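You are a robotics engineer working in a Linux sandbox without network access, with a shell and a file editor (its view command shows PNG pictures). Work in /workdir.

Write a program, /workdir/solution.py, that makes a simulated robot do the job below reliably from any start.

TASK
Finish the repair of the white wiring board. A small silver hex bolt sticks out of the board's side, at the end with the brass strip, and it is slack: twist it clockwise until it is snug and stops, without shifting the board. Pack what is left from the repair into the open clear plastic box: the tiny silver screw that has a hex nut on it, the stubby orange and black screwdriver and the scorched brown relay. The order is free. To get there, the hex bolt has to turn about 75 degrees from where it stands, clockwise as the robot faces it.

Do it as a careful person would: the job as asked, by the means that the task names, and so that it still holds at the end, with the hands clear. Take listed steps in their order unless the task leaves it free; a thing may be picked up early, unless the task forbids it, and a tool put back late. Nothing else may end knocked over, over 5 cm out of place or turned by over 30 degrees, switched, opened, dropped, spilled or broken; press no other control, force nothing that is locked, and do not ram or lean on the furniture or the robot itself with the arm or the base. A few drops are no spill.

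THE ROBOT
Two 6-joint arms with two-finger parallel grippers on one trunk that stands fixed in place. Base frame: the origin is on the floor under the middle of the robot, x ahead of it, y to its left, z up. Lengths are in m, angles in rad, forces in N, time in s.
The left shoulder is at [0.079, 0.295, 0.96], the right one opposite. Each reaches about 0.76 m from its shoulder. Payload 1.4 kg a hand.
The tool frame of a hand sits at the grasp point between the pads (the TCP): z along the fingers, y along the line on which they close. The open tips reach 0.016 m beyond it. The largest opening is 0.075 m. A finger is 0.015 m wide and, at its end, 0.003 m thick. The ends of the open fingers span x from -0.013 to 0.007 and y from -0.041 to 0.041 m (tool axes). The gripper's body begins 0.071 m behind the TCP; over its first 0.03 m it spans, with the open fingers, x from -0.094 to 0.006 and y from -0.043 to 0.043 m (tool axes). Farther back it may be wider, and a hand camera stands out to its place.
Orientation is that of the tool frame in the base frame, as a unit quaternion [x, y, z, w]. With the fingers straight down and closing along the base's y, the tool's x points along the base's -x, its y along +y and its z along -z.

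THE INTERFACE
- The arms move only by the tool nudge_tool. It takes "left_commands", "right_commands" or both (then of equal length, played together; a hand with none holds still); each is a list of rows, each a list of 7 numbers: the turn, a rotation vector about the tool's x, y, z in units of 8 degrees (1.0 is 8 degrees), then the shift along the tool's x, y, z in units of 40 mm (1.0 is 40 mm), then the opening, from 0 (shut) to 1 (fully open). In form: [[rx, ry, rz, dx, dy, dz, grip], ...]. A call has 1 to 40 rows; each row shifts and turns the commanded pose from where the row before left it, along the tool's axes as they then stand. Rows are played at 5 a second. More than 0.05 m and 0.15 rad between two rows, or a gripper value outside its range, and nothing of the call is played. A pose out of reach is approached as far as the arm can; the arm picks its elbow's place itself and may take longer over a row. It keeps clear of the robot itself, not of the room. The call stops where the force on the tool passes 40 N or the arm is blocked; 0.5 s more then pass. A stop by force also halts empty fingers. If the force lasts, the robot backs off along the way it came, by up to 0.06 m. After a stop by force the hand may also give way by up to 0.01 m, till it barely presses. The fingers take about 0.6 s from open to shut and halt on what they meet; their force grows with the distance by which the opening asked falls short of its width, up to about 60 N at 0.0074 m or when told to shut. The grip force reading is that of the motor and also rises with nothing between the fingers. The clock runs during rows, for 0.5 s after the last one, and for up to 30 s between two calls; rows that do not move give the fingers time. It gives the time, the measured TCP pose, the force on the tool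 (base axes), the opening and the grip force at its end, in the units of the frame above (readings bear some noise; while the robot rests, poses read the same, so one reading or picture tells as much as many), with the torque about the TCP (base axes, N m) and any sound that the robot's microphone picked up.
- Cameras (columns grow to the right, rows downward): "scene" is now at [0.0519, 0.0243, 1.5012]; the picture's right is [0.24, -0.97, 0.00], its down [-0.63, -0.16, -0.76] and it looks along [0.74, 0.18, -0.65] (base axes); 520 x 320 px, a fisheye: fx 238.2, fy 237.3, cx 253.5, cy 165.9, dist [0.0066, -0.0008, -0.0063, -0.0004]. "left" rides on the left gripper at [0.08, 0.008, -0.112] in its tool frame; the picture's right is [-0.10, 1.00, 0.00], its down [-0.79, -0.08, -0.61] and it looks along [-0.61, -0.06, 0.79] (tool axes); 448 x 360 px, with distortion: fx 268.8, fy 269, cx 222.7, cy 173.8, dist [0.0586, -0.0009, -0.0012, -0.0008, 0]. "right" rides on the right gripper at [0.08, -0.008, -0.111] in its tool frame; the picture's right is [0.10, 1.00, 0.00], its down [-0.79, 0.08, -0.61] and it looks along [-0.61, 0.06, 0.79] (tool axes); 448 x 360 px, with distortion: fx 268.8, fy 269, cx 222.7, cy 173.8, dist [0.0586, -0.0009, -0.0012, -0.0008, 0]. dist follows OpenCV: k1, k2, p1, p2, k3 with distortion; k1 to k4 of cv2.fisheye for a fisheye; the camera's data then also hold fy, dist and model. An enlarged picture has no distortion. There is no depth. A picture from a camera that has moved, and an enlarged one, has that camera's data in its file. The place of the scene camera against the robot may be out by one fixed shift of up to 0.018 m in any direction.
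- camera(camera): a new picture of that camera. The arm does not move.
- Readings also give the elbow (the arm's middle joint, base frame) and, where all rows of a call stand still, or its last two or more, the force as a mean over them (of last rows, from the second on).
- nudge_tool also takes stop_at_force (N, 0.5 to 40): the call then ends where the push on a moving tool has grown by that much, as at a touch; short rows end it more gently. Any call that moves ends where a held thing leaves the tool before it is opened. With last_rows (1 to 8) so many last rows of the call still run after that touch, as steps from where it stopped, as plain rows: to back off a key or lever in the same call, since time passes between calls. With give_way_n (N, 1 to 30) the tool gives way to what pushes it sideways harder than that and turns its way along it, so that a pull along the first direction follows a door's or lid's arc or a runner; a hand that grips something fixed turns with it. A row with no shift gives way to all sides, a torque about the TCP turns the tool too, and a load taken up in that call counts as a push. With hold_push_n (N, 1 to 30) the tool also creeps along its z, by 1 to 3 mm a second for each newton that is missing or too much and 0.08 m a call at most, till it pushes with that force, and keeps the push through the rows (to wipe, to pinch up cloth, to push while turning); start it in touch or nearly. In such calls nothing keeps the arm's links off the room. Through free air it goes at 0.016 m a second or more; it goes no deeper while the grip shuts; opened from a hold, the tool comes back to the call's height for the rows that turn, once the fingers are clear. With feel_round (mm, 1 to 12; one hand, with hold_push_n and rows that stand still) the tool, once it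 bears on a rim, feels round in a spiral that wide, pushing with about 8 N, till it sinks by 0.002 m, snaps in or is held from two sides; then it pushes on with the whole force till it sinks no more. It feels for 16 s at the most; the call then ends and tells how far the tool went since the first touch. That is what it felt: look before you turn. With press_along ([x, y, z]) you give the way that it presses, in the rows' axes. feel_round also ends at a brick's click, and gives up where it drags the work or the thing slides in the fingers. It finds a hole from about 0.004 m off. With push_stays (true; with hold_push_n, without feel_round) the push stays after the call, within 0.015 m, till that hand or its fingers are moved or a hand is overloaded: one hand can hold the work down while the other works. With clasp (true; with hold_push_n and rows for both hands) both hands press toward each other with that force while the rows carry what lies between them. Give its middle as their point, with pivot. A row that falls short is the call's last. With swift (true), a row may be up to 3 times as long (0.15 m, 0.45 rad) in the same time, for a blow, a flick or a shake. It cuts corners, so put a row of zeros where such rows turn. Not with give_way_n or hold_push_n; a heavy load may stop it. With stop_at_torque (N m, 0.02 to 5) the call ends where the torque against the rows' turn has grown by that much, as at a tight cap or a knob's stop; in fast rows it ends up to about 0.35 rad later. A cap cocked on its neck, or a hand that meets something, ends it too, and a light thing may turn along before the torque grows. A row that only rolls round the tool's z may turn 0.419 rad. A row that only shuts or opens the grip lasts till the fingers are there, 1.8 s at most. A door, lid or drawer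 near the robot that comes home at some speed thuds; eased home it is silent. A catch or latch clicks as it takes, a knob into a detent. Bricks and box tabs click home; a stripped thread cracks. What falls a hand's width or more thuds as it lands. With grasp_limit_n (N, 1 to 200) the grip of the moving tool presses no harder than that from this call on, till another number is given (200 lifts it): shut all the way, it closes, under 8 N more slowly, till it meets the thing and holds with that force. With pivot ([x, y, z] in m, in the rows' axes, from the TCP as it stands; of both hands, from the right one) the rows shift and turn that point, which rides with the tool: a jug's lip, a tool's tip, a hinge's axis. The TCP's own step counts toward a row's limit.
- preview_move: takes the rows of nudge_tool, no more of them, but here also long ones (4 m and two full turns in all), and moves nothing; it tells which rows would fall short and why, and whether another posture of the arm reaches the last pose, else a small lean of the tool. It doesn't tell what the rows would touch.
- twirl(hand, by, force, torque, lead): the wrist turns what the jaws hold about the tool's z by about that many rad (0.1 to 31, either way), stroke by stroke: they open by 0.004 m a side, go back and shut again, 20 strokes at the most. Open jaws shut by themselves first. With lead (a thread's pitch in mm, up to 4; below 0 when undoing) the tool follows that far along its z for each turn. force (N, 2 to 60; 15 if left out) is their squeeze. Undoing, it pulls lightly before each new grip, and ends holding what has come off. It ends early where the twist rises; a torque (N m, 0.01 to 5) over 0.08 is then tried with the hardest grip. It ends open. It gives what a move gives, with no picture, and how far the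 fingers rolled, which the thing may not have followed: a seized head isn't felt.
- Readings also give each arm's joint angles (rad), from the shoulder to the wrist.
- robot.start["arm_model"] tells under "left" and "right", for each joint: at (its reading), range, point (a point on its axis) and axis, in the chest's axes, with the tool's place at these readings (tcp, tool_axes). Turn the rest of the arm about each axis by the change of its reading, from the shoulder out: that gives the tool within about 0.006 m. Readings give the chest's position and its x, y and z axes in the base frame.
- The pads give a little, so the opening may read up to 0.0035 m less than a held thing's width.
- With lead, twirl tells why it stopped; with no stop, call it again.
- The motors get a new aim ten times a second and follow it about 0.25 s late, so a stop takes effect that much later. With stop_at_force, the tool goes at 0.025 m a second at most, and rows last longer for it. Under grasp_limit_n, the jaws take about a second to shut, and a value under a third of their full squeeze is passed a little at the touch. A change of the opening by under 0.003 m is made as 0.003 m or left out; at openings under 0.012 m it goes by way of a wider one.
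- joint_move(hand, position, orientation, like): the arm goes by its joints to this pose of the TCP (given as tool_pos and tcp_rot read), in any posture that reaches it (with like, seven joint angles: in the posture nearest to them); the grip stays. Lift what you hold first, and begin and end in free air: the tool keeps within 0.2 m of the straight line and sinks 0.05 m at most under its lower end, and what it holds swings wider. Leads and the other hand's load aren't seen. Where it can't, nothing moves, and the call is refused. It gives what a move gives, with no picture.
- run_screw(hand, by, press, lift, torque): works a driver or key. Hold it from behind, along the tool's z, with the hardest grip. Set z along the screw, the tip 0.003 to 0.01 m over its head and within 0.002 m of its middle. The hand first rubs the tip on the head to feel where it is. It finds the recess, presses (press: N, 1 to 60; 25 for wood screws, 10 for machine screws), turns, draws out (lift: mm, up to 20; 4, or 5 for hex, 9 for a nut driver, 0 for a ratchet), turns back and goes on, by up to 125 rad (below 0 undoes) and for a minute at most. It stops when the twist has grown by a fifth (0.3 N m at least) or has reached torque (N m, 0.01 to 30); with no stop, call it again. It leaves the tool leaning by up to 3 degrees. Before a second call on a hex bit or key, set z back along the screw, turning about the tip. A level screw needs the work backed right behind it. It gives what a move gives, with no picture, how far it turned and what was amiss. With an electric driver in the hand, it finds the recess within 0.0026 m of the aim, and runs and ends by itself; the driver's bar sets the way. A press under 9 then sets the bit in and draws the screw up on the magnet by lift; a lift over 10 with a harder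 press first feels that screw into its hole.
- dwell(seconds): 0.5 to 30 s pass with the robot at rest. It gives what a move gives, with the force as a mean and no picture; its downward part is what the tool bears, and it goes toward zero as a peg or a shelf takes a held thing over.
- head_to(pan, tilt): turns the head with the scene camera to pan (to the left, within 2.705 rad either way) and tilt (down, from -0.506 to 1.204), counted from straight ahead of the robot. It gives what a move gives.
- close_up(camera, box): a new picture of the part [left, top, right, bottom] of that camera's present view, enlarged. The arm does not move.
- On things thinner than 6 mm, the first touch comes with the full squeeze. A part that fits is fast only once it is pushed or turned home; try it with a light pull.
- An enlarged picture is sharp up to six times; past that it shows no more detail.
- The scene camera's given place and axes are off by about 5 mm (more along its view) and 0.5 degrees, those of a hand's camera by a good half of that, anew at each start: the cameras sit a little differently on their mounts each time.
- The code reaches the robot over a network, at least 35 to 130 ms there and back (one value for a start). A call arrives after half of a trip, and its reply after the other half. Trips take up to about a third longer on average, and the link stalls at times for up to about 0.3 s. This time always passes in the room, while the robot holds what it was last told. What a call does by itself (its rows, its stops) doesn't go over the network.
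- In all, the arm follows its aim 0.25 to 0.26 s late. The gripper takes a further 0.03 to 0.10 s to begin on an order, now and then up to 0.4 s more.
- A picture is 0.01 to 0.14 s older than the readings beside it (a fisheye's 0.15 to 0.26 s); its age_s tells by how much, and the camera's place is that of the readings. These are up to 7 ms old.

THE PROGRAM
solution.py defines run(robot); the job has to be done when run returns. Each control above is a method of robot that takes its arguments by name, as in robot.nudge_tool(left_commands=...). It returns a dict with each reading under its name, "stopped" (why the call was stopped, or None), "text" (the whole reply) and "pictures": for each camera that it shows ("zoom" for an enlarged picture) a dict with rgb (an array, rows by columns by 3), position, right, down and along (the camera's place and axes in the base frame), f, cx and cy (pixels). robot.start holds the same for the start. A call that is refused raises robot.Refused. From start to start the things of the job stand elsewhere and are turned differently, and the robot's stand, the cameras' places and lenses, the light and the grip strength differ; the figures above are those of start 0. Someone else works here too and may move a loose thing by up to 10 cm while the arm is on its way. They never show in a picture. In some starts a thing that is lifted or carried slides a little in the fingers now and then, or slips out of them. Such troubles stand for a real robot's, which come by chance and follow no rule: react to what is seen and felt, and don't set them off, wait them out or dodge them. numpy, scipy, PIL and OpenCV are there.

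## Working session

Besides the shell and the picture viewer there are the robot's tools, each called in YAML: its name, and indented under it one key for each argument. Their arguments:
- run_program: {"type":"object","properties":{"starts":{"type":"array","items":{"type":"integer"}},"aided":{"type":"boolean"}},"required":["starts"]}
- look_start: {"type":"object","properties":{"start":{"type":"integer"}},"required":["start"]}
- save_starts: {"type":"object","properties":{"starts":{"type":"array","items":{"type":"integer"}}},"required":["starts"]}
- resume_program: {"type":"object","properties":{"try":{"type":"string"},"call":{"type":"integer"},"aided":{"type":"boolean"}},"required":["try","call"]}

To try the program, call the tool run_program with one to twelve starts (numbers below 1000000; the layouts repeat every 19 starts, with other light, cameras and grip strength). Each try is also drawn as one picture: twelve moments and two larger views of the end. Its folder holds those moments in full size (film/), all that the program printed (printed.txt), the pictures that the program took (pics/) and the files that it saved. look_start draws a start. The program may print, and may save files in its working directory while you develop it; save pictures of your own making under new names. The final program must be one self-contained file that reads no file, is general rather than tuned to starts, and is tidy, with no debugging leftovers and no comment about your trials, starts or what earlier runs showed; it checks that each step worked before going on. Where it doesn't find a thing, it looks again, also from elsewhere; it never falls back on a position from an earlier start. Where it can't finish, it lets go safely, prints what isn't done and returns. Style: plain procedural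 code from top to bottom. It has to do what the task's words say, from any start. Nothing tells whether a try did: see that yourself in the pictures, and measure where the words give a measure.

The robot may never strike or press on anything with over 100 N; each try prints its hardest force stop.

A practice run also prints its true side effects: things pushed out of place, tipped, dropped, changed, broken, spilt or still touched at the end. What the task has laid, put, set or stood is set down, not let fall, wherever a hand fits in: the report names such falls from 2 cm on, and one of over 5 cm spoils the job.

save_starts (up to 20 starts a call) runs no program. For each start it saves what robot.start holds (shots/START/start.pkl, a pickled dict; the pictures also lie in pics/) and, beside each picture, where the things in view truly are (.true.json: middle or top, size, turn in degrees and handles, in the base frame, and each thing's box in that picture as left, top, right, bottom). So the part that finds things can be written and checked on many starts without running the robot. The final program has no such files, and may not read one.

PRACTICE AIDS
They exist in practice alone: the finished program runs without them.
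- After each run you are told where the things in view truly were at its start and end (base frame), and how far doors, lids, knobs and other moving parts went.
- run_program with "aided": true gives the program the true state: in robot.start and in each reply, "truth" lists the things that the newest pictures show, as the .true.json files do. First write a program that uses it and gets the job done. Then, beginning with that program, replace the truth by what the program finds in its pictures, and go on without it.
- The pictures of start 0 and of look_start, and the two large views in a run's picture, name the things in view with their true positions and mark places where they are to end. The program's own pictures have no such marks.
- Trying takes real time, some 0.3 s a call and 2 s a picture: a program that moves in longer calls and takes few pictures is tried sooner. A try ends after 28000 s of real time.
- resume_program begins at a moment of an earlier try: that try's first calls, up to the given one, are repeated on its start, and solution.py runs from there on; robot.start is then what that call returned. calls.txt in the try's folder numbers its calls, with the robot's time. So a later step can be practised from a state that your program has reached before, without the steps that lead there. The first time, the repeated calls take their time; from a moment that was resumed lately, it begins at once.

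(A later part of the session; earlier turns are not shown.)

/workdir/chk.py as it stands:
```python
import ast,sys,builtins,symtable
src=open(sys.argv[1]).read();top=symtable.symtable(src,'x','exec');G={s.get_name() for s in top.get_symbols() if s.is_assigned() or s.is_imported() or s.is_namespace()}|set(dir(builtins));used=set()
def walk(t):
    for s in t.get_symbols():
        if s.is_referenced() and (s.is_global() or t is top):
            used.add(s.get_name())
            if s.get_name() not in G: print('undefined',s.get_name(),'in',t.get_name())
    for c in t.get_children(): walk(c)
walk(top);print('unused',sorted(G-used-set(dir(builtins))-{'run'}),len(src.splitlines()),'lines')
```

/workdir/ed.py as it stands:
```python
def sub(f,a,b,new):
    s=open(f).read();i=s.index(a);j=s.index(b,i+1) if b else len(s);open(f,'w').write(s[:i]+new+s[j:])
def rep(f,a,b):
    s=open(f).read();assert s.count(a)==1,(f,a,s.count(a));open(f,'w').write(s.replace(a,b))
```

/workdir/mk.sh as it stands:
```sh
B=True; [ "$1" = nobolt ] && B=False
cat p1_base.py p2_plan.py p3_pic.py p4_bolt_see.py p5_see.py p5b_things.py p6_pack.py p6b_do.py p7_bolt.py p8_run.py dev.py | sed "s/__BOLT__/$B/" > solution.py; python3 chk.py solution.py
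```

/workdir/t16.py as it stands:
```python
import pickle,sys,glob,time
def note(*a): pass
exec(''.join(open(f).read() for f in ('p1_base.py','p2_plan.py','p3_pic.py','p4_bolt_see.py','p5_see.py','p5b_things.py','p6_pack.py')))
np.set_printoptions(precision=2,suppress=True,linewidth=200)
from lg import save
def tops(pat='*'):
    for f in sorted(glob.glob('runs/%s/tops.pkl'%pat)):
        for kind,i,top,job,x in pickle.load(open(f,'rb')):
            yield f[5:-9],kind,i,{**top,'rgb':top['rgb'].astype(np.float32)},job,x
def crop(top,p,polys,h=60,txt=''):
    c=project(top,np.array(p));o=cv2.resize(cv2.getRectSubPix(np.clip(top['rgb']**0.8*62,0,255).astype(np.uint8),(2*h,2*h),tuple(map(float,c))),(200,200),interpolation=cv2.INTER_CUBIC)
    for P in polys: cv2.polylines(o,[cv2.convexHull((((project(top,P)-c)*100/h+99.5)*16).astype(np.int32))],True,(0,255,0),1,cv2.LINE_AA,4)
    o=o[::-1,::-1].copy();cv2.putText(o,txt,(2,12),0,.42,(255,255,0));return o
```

run_program:
  starts: [0,2,10,4]

```text
start 0: the program ran to its end; ended at 354 s after 167 calls; force stops 0; side effects: none; picture: runs/013_start0/film.png
truly, at the start (base frame, m): hex bolt middle [0.332, -0.153, 0.714], turned to 75.0 degrees (shut 0.0, open 1800.0); spare screw with nut middle [0.503, 0.115, 0.712], turned 46.0 degrees; lidded parts box middle [0.538, -0.013, 0.735], turned -157.0 degrees; stubby screwdriver middle [0.598, 0.194, 0.721], turned -131.0 degrees; scorched relay middle [0.697, 0.161, 0.716], turned 68.0 degrees; plug-in relay middle [0.394, -0.207, 0.767], turned 179.0 degrees; plug-in relay middle [0.417, -0.208, 0.767], turned 179.0 degrees; plug-in relay middle [0.441, -0.208, 0.767], turned 179.0 degrees; ninth front relay base middle [0.394, -0.207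, 0.739], slid to 0.0 (shut 0.0, open 0.0); eighth front relay base middle [0.417, -0.207, 0.739], slid to 0.0 (shut 0.0, open 0.0); yellow wire length middle [0.389, -0.249, 0.744], turned to -0.0 degrees (shut 0.0, open 110.0); seventh front relay base middle [0.441, -0.208, 0.739], slid to 0.0 (shut 0.0, open 0.0); yellow wire length middle [0.382, -0.276, 0.757], turned to 0.0 degrees (shut 0.0, open 110.0); black wire length middle [0.412, -0.249, 0.744], turned to -0.1 degrees (shut 0.0, open 110.0); black wire length middle [0.421, -0.249, 0.744], turned to -0.0 degrees (shut 0.0, open 110.0); black wire length middle [0.405, -0.277, 0.753], turned to -0.0 degrees (shut 0.0, open 110.0)
truly, at the end (base frame, m): spare screw with nut middle [0.489, -0.006, 0.714], turned 52.0 degrees; lidded parts box middle [0.534, -0.013, 0.735], turned -157.0 degrees; stubby screwdriver middle [0.526, -0.032, 0.735], turned -138.0 degrees; scorched relay middle [0.566, -0.006, 0.72], turned 8.0 degrees
truly, parts that move: hex bolt turns from 0 (shut) to 1800 (open) degrees: 75 at the start, 75 to 75 on the way, 75 at the end; ninth front relay base slides from 0 (shut) to 0 (open) mm: 0 at the start, 0 to 0 on the way, 0 at the end; eighth front relay base slides from 0 (shut) to 0 (open) mm: 0 at the start, 0 to 0 on the way, 0 at the end; yellow wire length turns from 0 (shut) to 110 (open) degrees: -0 at the start, -0 to -0 on the way, -0 at the end; seventh front relay base slides from 0 (shut) to 0 (open) mm: 0 at the start, 0 to 0 on the way, 0 at the end; yellow wire length turns from 0 (shut) to 110 (open) degrees: 0 at the start, 0 to 0 on the way, 0 at the end; black wire length turns from 0 (shut) to 110 (open) degrees: -0.1 at the start, -0.1 to -0.1 on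 the way, -0.1 at the end; black wire length turns from 0 (shut) to 110 (open) degrees: -0 at the start, -0 to -0 on the way, -0 at the end
55
grip 34.9
Trying again, as the left hand was stopped: stopped in row 6 (left hand): the held thing left the tool; the commanded pose is now the measured one
survey -5.4 [ 339 -154   -1] box [550 -13  23] 0.7
things screwdriver [549 244 232] 0.77 relay [714 167 254] 0.8 screw [514 118   0] 0.49
grasp plan relay [ 1  0 39  0  1 11] 0.53
view [662 179 835 -17  32   4] 0.98
locate [82 82 82] [12  8  3] [-4  2  5]
 saw 0.84 [1 0 0]
locate [89 89 90] [12  9  0] [-5  2  4]
 saw 0.34 [-2  2  2]
  at [ 1.  -1.3 -0.8] [-0. -1. -0.] [6.4, -1.7, 0.8] 0.0599 #77
grip 41.3
release plan [ 30  -3   3 -86  -5   7] 0.17
view [556  31 876 -60  24  11] 0.91
locate [71 71 71] [ 8 11  0] [-3  3  5]
 saw 0.74 [ 0  2 -1]
locate [77 77 77] [8 8 0] [-2  4  4]
 saw 0.32 [ 2 -2  0]
  at [-1.2  0.  -0.4] [0. 0. 0.] [-1.4, 0.6, 2.4] 0.0413 #89
  at [-0.6 -0.4  0. ] [-0.  0.  0.] [-0.2, 0.3, 1.2] 0.0503 #91
survey -5.4 [ 340 -154   -2] box [550 -13  23] 0.7
things screwdriver [549 245 232] 0.77 screw [514 118   0] 0.49
grasp plan screw [  0 -15   7   0   1  11] 0.07
view [513 118 806 -15   7   0] 1.0
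locate [89 90 90] [11  7  3] [-2  1  6]
 saw 0.51 [1 1 0]
locate [92 92 92] [11  8  2] [-2  1  6]
 saw 0.36 [0 2 0]
  at [ 0.6 -0.  -1.2] [ 0. -0.  0.] [6.7, -1.9, -0.9] 0.0295 #113
grip 9.2
release plan [-34   7   3 -88  14   4] 0.04
view [522  13 865 -62  21   5] 0.96
locate [75 75 75] [ 6 10  1] [-2  2  6]
 saw 0.65 [0 2 0]
locate [76 76 76] [ 7 10  0] [-2  3  6]
 saw 0.59 [1 0 0]
  at [-1.3  0.2 -1. ] [ 0.  0. -0.] [-2.3, 1.1, 1.2] 0.0092 #122
  at [-1.6 -0.1 -1.7] [ 0.  0. -0.] [-4.0, 2.8, 2.0] 0.0183 #124
survey -5.4 [ 340 -154   -2] box [545 -13  22] 0.69
things screwdriver [549 245 232] 0.77
grasp plan screwdriver [ 2  0  9  1 -2  7] 0.48
view [525 220 799  52   8   1] 1.0
locate [87 87 87] [17  2  5] [-2  0  6]
 saw 0.69 [ 0 -3  2]
locate [85 85 85] [18  3  4] [-2  0  6]
 saw 0.82 [ 1  0 -2]
  at [ 0.8 -1.1  1.5] [ 0.  0. -0.] [0.1, 0.3, 1.7] 0.0524 #144
grip 34.4
release plan [  1  -2   3  12  30 -13] 0.46
view [514 -79 876  34  19 -22] 0.7
locate [90 90 90] [11  5 -3] [-3  1  5]
 saw 0.52 [-3 -2  0]
locate [97 97 97] [11  5 -1] [-4  0  4]
 saw 0.3 [-2  1  0]
  at [ 4.9 -4.9 14.3] [-1. -1. -0.] [-1.7, 1.3, 0.8] 0.0335 #154
  at [ 4.8 -4.9 14.3] [-1. -1. -0.] [-0.4, 0.3, 0.0] 0.0424 #156
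survey -5.4 [ 340 -154   -2] box [545 -13  21] 0.77
things screwdriver [569 -24 212] 0.67
packed ['relay', 'screw', 'screwdriver']
real s 609 {'nudge': 485, 'close': 40, 'head_': 2, 'dwell': 6}

start 2: the program ran to its end; ended at 280 s after 130 calls; force stops 0; side effects: none; picture: runs/013_start2/film.png
truly, at the start (base frame, m): hex bolt middle [0.326, -0.23, 0.714], turned to 75.0 degrees (shut 0.0, open 1800.0); spare screw with nut middle [0.531, 0.093, 0.712], turned -87.0 degrees; lidded parts box middle [0.579, -0.11, 0.735], turned 167.0 degrees; stubby screwdriver middle [0.607, 0.041, 0.721], turned -141.0 degrees; scorched relay middle [0.711, 0.06, 0.716], turned 64.0 degrees; plug-in relay middle [0.385, -0.288, 0.767], turned 175.0 degrees; plug-in relay middle [0.408, -0.29, 0.767], turned 175.0 degrees; plug-in relay middle [0.431, -0.292, 0.767], turned 175.0 degrees; ninth front relay base middle [0.385, -0.287, 0.739], slid to 0.0 (shut 0.0, open 0.0); eighth front relay base middle [0.408, -0.289, 0.739], slid to 0.0 (shut 0.0, open 0.0); seventh front relay base middle [0.431, -0.291, 0.739], slid to 0.0 (shut 0.0, open 0.0); yellow wire length middle [0.377, -0.329, 0.744], turned to -0.0 degrees (shut 0.0, open 110.0); yellow wire length middle [0.368, -0.356, 0.757], turned to 0.0 degrees (shut 0.0, open 110.0); black wire length middle [0.4, -0.331, 0.744], turned to -0.1 degrees (shut 0.0, open 110.0); black wire length middle [0.409, -0.331, 0.744], turned to -0.0 degrees (shut 0.0, open 110.0); sixth front relay base middle [0.457, -0.294, 0.738], slid to -0.0 (shut 0.0, open 0.0)
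truly, at the end (base frame, m): hex bolt middle [0.326, -0.23, 0.714], turned to 75.0 degrees (shut 0.0, open 1800.0); spare screw with nut middle [0.528, -0.107, 0.714], turned 55.0 degrees; lidded parts box middle [0.574, -0.11, 0.735], turned 166.0 degrees; stubby screwdriver middle [0.587, -0.1, 0.725], turned 149.0 degrees; scorched relay middle [0.579, -0.126, 0.723], turned 51.0 degrees
truly, parts that move: hex bolt turns from 0 (shut) to 1800 (open) degrees: 75 at the start, 75 to 75 on the way, 75 at the end; ninth front relay base slides from 0 (shut) to 0 (open) mm: 0 at the start, 0 to 0 on the way, 0 at the end; eighth front relay base slides from 0 (shut) to 0 (open) mm: 0 at the start, 0 to 0 on the way, 0 at the end; seventh front relay base slides from 0 (shut) to 0 (open) mm: 0 at the start, 0 to 0 on the way, 0 at the end; yellow wire length turns from 0 (shut) to 110 (open) degrees: -0 at the start, -0 to -0 on the way, -0 at the end; yellow wire length turns from 0 (shut) to 110 (open) degrees: 0 at the start, 0 to 0 on the way, 0 at the end; black wire length turns from 0 (shut) to 110 (open) degrees: -0.1 at the start, -0.1 to -0.1 on the way, -0.1 at the end; black wire length turns from 0 (shut) to 110 (open) degrees: -0 at the start, -0 to -0 on the way, -0 at the end
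mount left [ 1 -1 -2] 0.78
mount right [ 1 -2  2] 0.84
survey -0.51 [ 315 -239   -5] box [ 573 -122  166] 0.76
things screwdriver [621  41 213] 0.74 relay [706  50 249] 0.79 screw [526  79   0] 0.78
grasp plan screwdriver [ 2 -7 48 -4 -1  9] 1.87
view [556  42 818  23  23  -8] 0.96
locate [88 88 88] [-4 -2 -7] [3 3 0]
 saw 0.7 [0 1 1]
locate [89 89 89] [-4 -3 -8] [3 3 0]
 saw 0.57 [-7  7 17]
  at [-0.7  0.1  1.9] [ 0.  0. -0.] [-5.8, 4.6, 3.0] 0.052 #33
grip 35.4
release plan [ -20    1   18 -204    7   21] 1.37
view [556 -74 880 -66  30  33] 0.77
locate [81 81 81] [ -1  -2 -16] [4 3 1]
 saw 0.44 [ 1 -1 -1]
 saw 0.1 [-5 -1  0]
  at [0.1 0.5 0.1] [0. 0. 0.] [-4.4, 4.3, -1.7] 0.0354 #44
  at [ 1.9 -0.7  2.3] [-0. -0. -0.] [-0.9, -0.3, -0.5] 0.0444 #46
survey -0.51 [ 315 -239   -5] box [ 573 -124  167] 0.78
things screwdriver [ 609 -127  151] 0.53 relay [706  50 254] 0.79 screw [526  79   0] 0.77
grasp plan relay [ 1 -3 50  0  1 11] 2.06
view [661  92 843 -27  37  17] 0.91
locate [92 92 92] [ -7  -3 -13] [2 4 1]
 saw 0.78 [ 0  1 -7]
locate [84 84 84] [ -8  -2 -19] [2 5 0]
 saw 0.28 [-10   6  -4]
  at [ 0.8 -0.4 -1. ] [-0. -0.  0.] [-6.8, 2.5, 3.9] 0.0614 #68
grip 41.4
release plan [   4    7   12 -272  -21   33] 1.53
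view [573 -82 877 -97  23  34] 0.85
locate [72 72 72] [  0   4 -15] [5 4 3]
 saw 0.64 [2 7 3]
locate [95 95 95] [  1   3 -18] [5 4 3]
 saw 0.33 [-3  0  0]
  at [ 1.4 -1.6  3.9] [-0. -0. -0.] [-5.1, 4.5, 2.9] 0.0412 #80
  at [ 3.9 -2.6  8. ] [-1. -1.  0.] [-2.5, 3.4, 2.0] 0.0502 #82
survey -0.51 [ 315 -239   -5] box [ 571 -123  167] 0.78
things screwdriver [ 610 -123  156] 0.5 screw [526  79   0] 0.77
grasp plan screw [  0 -44   9   0   1  11] 0.92
view [523  83 805 -44   9   0] 1.0
locate [96 96 96] [-2 -4 -6] [3 3 0]
 saw 0.8 [1 1 0]
locate [102 101 101] [-5 -6 -6] [3 3 0]
 saw 0.58 [0 0 0]
  at [ 1.1 -0.2  0.6] [-0. -0.  0.] [0.1, -0.7, 1.7] 0.0302 #104
grip 9.0
release plan [  45   11   11 -188   22  -16] 0.76
view [ 497 -127  870  -15   23  -31] 0.69
locate [89 88 89] [  0  -4 -11] [5 3 1]
 saw 0.62 [ 1 -3  0]
locate [89 89 89] [ -2  -1 -13] [5 3 1]
 saw 0.39 [-3  2 -1]
  at [ 1.5 -0.7  3. ] [-0. -0.  0.] [-2.9, 2.6, 2.7] 0.0091 #117
  at [ 1.7 -1.7  4.1] [-0. -1.  0.] [-5.5, 4.8, 2.4] 0.0181 #119
survey -0.51 [ 315 -239   -5] box [ 569 -122  166] 0.78
things screwdriver [ 607 -123  153] 0.48
packed ['screwdriver', 'relay', 'screw']
real s 457 {'nudge': 365, 'close': 29, 'head_': 1, 'dwell': 6}

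start 10: the program ran to its end; ended at 254 s after 116 calls; force stops 0; side effects: none; picture: runs/013_start10/film.png
truly, at the start (base frame, m): hex bolt middle [0.343, 0.141, 0.714], turned to 75.0 degrees (shut 0.0, open 1800.0); lidded parts box middle [0.352, 0.428, 0.735], turned 40.0 degrees; scorched relay middle [0.36, 0.622, 0.716], turned 115.0 degrees; plug-in relay middle [0.425, 0.15, 0.767], turned -134.0 degrees; plug-in relay middle [0.441, 0.166, 0.767], turned -134.0 degrees; plug-in relay middle [0.457, 0.183, 0.767], turned -134.0 degrees; yellow wire length middle [0.467, 0.094, 0.757], turned to 0.0 degrees (shut 0.0, open 110.0); blue wire length middle [0.469, 0.307, 0.725], turned to 0.0 degrees (shut 0.0, open 110.0); half-connected wire middle [0.482, 0.329, 0.732], turned -134.0 degrees; yellow wire length middle [0.473, 0.299, 0.725], turned to 0.0 degrees (shut 0.0, open 110.0); half-connected wire middle [0.474, 0.334, 0.723], turned -134.0 degrees; yellow wire length middle [0.45, 0.313, 0.707], turned to -0.0 degrees (shut 0.0, open 110.0); white wire length middle [0.45, 0.327, 0.707], turned to -0.0 degrees (shut 0.0, open 110.0); yellow wire length middle [0.456, 0.306, 0.709], turned to -0.0 degrees (shut 0.0, open 110.0); yellow wire length middle [0.451, 0.118, 0.744], turned to -0.0 degrees (shut 0.0, open 110.0); plug-in relay middle [0.514, 0.243, 0.767], turned -134.0 degrees
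truly, at the end (base frame, m): hex bolt middle [0.343, 0.141, 0.714], turned to 75.0 degrees (shut 0.0, open 1800.0); lidded parts box middle [0.352, 0.428, 0.735], turned 40.0 degrees; stubby screwdriver middle [0.34, 0.405, 0.725], turned 32.0 degrees; scorched relay middle [0.361, 0.452, 0.72], turned 56.0 degrees; lid middle [0.0, 0.645, 0.723], turned 136.0 degrees; tester dial middle [0.171, 0.828, 0.757], turned to 0.0 degrees (shut 0.0, open 80.0); plug-in relay middle [0.098, 0.891, 0.718], turned 96.0 degrees; tester relay base middle [0.232, 0.817, 0.76], slid to 0.0 (shut 0.0, open 0.0)
truly, parts that move: hex bolt turns from 0 (shut) to 1800 (open) degrees: 75 at the start, 75 to 75 on the way, 75 at the end; yellow wire length turns from 0 (shut) to 110 (open) degrees: 0 at the start, 0 to 0 on the way, 0 at the end; blue wire length turns from 0 (shut) to 110 (open) degrees: 0 at the start, 0 to 0 on the way, 0 at the end; yellow wire length turns from 0 (shut) to 110 (open) degrees: 0 at the start, 0 to 0 on the way, 0 at the end; yellow wire length turns from 0 (shut) to 110 (open) degrees: -0 at the start, -0 to -0 on the way, -0 at the end; white wire length turns from 0 (shut) to 110 (open) degrees: -0 at the start, -0 to -0 on the way, -0 at the end; yellow wire length turns from 0 (shut) to 110 (open) degrees: -0 at the start, -0 to -0 on the way, -0 at the end; yellow wire length turns from 0 (shut) to 110 (open) degrees: -0 at the start, -0 to -0 on the way, -0 at the end
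mount left [ 1  1 -6] 0.88
mount right [ 3  2 -2] 0.87
survey -5.31 [337 149  47] box [350 438  41] 0.52
things screwdriver [197 625 323] 0.76 relay [354 635 303] 0.77
grasp plan screwdriver [ 0  1 24  0 -2  7] 0.24
view [186 635 810 -36  19   0] 1.0
locate [77 77 77] [-13  20   3] [ 1 -1  6]
 saw 0.67 [0 0 4]
locate [84 84 84] [-13  21   1] [ 0 -1  6]
 saw 0.56 [-1  1  0]
  at [0.6 1.2 0.8] [ 0. -0.  0.] [-0.6, 0.3, 1.7] 0.0518 #32
grip 34.9
release plan [-41  -2   3   0 -24  -2] 0.19
view [342 346 862  25   4 -13] 0.78
locate [66 66 66] [ 0 15  3] [-1 -3  6]
 saw 0.52 [-1  0 -2]
locate [90 90 90] [ 0 15  2] [ 1 -3  6]
 saw 0.44 [1 0 0]
  at [-1.5 -0.7  1.9] [-0.  0.  0.] [-1.2, -0.9, 6.3] 0.0349 #42
  at [-0.4 -0.3 -3.9] [ 0. -0.  0.] [0.4, -0.6, 1.0] 0.0439 #44
survey -5.31 [338 148  47] box [348 438  41] 0.57
things relay [354 635 303] 0.74
grasp plan relay [ 1  0 12  0 -2 11] 0.15
view [349 629 806  33  11   0] 1.0
locate [84 84 84] [-7 20  3] [ 0 -4  6]
 saw 0.25 [ 0  3 -1]
locate [90 90 90] [-7 20  2] [ 0 -4  6]
 saw 0.41 [-2 -2  5]
  at [1.2 0.8 0.6] [ 0. -0. -0.] [-1.8, -0.7, 2.4] 0.0598 #62
grip 41.4
release plan [ 23  12   3 -90   0   0] 0.14
view [363 467 836 -47  15   1] 0.78
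locate [81 81 81] [-6 16  3] [ 0 -3  6]
 saw 0.59 [1 2 0]
locate [88 88 88] [-6 16  2] [ 0 -3  6]
 saw 0.53 [0 0 0]
  at [0.4 0.3 0.4] [ 0. -0. -0.] [0.3, 1.2, 1.4] 0.0414 #71
  at [0.3 0.4 0.3] [-0. -0. -0.] [0.0, -0.1, 1.7] 0.0504 #73
survey -5.31 [338 149  47] box [348 438  41] 0.58
things
view [187 510 790  40 -40   7] 0.78
locate [84 84 84] [3 4 0] [ 7 -3  6]
 saw 0.79
grasp plan screw [  0 -16   8   0   1  11] 0.4
view [165 516 805 -16   7   0] 1.0
locate [98 98 98] [9 2 0] [ 1 -3  6]
 saw 0.5 [ 7 -5  0]
locate [97 97 97] [9 2 2] [ 1 -2  6]
 saw 0.44 [-1  0  0]
  at [ 0.  -0.5 -0.2] [-0. -0.  0.] [0.6, -0.4, 1.7] 0.0277 #94
grip 9.0
release plan [  9 -18   6  88   1  -9] 0.25
view [386 427 863 131  18 -14] 0.94
locate [85 85 85] [ 0 20  7] [ 0 -5  5]
 saw 0.38 [ 2  0 -2]
locate [90 90 90] [ 2 20  6] [ 0 -4  6]
 saw 0.66 [1 0 1]
  at [0.8 0.  0.8] [ 0. -0.  0.] [-0.3, -0.1, 2.0] 0.009 #104
  at [2.9 1.1 0.8] [ 0. -1.  0.] [-0.1, -0.4, 2.6] 0.018 #106
survey -5.31 [338 149  47] box [348 437  41] 0.62
things
packed ['screwdriver', 'relay', 'screw']
real s 529 {'nudge': 423, 'close': 35, 'head_': 2, 'dwell': 5}

start 4: the program ran to its end; ended at 302 s after 140 calls; force stops 0; side effects: none; picture: runs/013_start4/film.png
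truly, at the start (base frame, m): hex bolt middle [0.429, 0.055, 0.714], turned to 75.0 degrees (shut 0.0, open 1800.0); spare screw with nut middle [0.318, 0.464, 0.712], turned 90.0 degrees; lidded parts box middle [0.496, 0.338, 0.735], turned 86.0 degrees; stubby screwdriver middle [0.402, 0.545, 0.721], turned 123.0 degrees; scorched relay middle [0.5, 0.531, 0.716], turned 109.0 degrees; lid middle [0.144, 0.593, 0.723], turned 130.0 degrees; right brass pad middle [0.423, 0.651, 0.749], slid to 0.0 (shut 0.0, open 0.0); left brass pad middle [0.395, 0.684, 0.749], slid to 0.0 (shut 0.0, open 0.0); white wire length middle [0.556, 0.228, 0.707], turned to -0.0 degrees (shut 0.0, open 110.0); yellow wire length middle [0.555, 0.213, 0.707], turned to -0.0 degrees (shut 0.0, open 110.0); half-connected wire middle [0.581, 0.232, 0.723], turned -140.0 degrees; half-connected wire middle [0.588, 0.225, 0.732], turned -140.0 degrees; tester relay base middle [0.394, 0.739, 0.76], slid to 0.0 (shut 0.0, open 0.0); half-connected wire middle [0.595, 0.237, 0.729], turned -140.0 degrees; relay tester middle [0.402, 0.729, 0.726], turned 130.0 degrees
truly, at the end (base frame, m): hex bolt middle [0.429, 0.055, 0.714], turned to 75.0 degrees (shut 0.0, open 1800.0); spare screw with nut middle [0.469, 0.319, 0.713], turned 59.0 degrees; lidded parts box middle [0.496, 0.338, 0.735], turned 86.0 degrees; stubby screwdriver middle [0.507, 0.316, 0.725], turned 78.0 degrees; scorched relay middle [0.495, 0.366, 0.72], turned 125.0 degrees; lid middle [0.144, 0.593, 0.723], turned 130.0 degrees; cross-head screwdriver middle [0.121, 0.824, 0.719], turned 130.0 degrees
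truly, parts that move: hex bolt turns from 0 (shut) to 1800 (open) degrees: 75 at the start, 75 to 75 on the way, 75 at the end; right brass pad slides from 0 (shut) to 0 (open) mm: 0 at the start, 0 to 0 on the way, 0 at the end; left brass pad slides from 0 (shut) to 0 (open) mm: 0 at the start, 0 to 0 on the way, 0 at the end; white wire length turns from 0 (shut) to 110 (open) degrees: -0 at the start, -0 to -0 on the way, -0 at the end; yellow wire length turns from 0 (shut) to 110 (open) degrees: -0 at the start, -0 to -0 on the way, -0 at the end; tester relay base slides from 0 (shut) to 0 (open) mm: 0 at the start, 0 to 0 on the way, 0 at the end; yellow wire length turns from 0 (shut) to 110 (open) degrees: 0 at the start, 0 to 0 on the way, 0 at the end; blue wire length turns from 0 (shut) to 110 (open) degrees: -0 at the start, -0 to -0 on the way, 0 at the end
w 0.74 [-2  1 -1]
  at [-0.6  0.3  0.5] [ 0. -0.  0.] [-1.0, 0.7, 1.1] 0.0518 #31
grip 34.9
release plan [-41  -2   3   0 -24  -2] 0.18
view [558 275 856  70   3 -11] 0.84
locate [57 57 57] [1 9 6] [-4 -5 -1]
 saw 0.75 [-1  0 -1]
locate [89 89 89] [0 5 9] [-4 -6  0]
 saw 0.44 [1 2 0]
  at [ 1.2 -0.6  4.2] [ 0. -0. -0.] [1.0, -0.2, -0.8] 0.0346 #43
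  at [ 1.3 -0.2  4.2] [-0. -0. -0.] [-2.8, -1.4, 0.5] 0.0438 #45
survey 0.76 [431  53  40] box [496 342  86] 0.66
things screwdriver [507 302  79] 0.64 relay [498 543 296] 0.81 screw [316 470   0] 0.73
grasp plan relay [ 1  0 12  0 -2 11] 0.08
view [494 537 807  26  12   0] 1.0
locate [74 75 75] [-4 17  8] [-1 -5  0]
 saw 0.72 [ 2 -1  1]
locate [85 84 85] [ 0 19  3] [-1 -5  0]
 saw -0.35 [  1  10 -17]
  at [ 1.1  0.5 -0.2] [-0. -0.  0.] [-5.4, -3.2, 2.9] 0.0598 #64
grip 0.6
Trying again, as the fingers have missed the relay
survey 0.76 [431  53  40] box [496 342  86] 0.67
things screwdriver [507 302  78] 0.65 relay [550 519 308] 0.85 screw [316 470   0] 0.72
grasp plan relay [ 1  0 22  0  1 11] 0.11
view [540 509 800  39  21   0] 1.0
locate [84 84 84] [ 0 17  7] [-2 -5 -1]
 saw 0.64 [ 0  1 -2]
locate [85 85 85] [ 0 17  5] [-2 -5 -1]
 saw 0.86 [ 0 -1  0]
  at [-0.8 -0.4 -0.8] [ 0.  0. -0.] [-6.5, -2.0, 2.1] 0.0598 #87
grip 41.3
release plan [ 28   6   3 -85  -1   3] 0.07
view [462 371 872   3  24  10] 0.86
locate [73 72 73] [-2  6 11] [-3 -5 -1]
 saw 0.57 [0 2 2]
locate [66 66 67] [-3  5 13] [-3 -5 -1]
 saw 0.38 [ 1 -4  0]
  at [0.4 0.5 1.6] [-0. -0.  0.] [0.0, 0.0, 1.8] 0.0413 #97
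  at [2.4 0.6 1.8] [-0. -1.  0.] [0.5, -0.3, 1.9] 0.0502 #99
survey 0.76 [430  53  40] box [495 344  86] 0.7
things screwdriver [506 303  75] 0.63 screw [316 470   0] 0.71
grasp plan screw [ 0 -9  2  0  1 11] 0.32
view [316 470 806  -9   2   0] 1.0
locate [91 91 91] [0 7 4] [-1 -6  0]
 saw 0.69 [ 5 -4  0]
locate [94 93 93] [-1  7  2] [-1 -6  0]
 saw 0.56 [0 0 0]
  at [1.3 0.8 0.6] [ 0. -0. -0.] [-2.3, -0.7, 2.2] 0.0282 #117
grip 9.0
release plan [-18  21   3 -91   5 -12] 0.32
view [465 325 868  -4  15 -16] 0.97
locate [69 69 69] [-1  8 10] [-2 -6  0]
 saw 0.76 [ 0  1 -1]
locate [77 77 77] [0 8 6] [-2 -5  0]
 saw 0.57 [0 0 0]
  at [-0.2 -0.1 -0.2] [0. 0. 0.] [-1.7, -0.8, 3.0] 0.009 #128
  at [-0.4 -0.7  1.1] [-0.  0.  0.] [0.0, 0.6, 2.3] 0.0179 #130
survey 0.76 [431  53  40] box [497 342  86] 0.63
things screwdriver [508 300  80] 0.61
packed ['screwdriver', 'relay', 'screw']
real s 618 {'nudge': 501, 'close': 41, 'head_': 2, 'dwell': 6}
```

```bash
cd /workdir; head -32 runs/013_start0/printed.txt | cut -c1-140; python3 -c "
import cv2,numpy as np
ims=[cv2.imread('runs/013_start%d/shots.jpg'%s) for s in (2,10)]
cv2.imwrite('v/a.png',np.vstack(ims))"
```

```text
mount left [3 3 4] 0.87
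mount right [ 2 -2 -1] 0.89
survey -5.4 [ 340 -154   -2] box [550 -13  23] 0.7
things screwdriver [630 215 225] 0.75 relay [714 167 254] 0.8 screw [514 118   0] 0.48
grasp plan screwdriver [ 2 -3 29 -4 -1  9] 0.98
view [584 193 812  42  18  -5] 0.99
locate [73 73 73] [17  6  3] [-3  0  6]
 saw 0.67 [0 0 1]
locate [74 75 74] [17  5  2] [-4 -1  5]
 saw 0.23 [ 6 10 -1]
  at [-1.   0.4  1.2] [-0.  0.  0.] [-4.4, 2.3, 1.9] 0.0519 #33
grip 0.0
Trying again, as the fingers have missed the screwdriver
survey -5.4 [ 340 -154   -2] box [550 -13  23] 0.7
things screwdriver [556 242 234] 0.77 relay [714 167 253] 0.81 screw [514 118   0] 0.49
grasp plan screwdriver [ 2  0  8  0 -1  8] 0.63
view [533 218 802  54   6   1] 1.0
locate [86 86 86] [17  2  5] [-2  0  6]
 saw 0.71 [ 0 -3  1]
locate [90 90 90] [18  4  4] [-2  0  6]
 saw 0.8 [ 1  1 -1]
  at [-2.3 -0.6 -2.4] [ 0.  0. -0.] [-5.7, 0.7, 1.1] 0.0517 #55
grip 34.9
Trying again, as the left hand was stopped: stopped in row 6 (left hand): the held thing left the tool; the commanded pose is now the measur
survey -5.4 [ 339 -154   -1] box [550 -13  23] 0.7
things screwdriver [549 244 232] 0.77 relay [714 167 254] 0.8 screw [514 118   0] 0.49
grasp plan relay [ 1  0 39  0  1 11] 0.53
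view [662 179 835 -17  32   4] 0.98
locate [82 82 82] [12  8  3] [-4  2  5]
 saw 0.84 [1 0 0]
locate [89 89 90] [12  9  0] [-5  2  4]
 saw 0.34 [-2  2  2]
```

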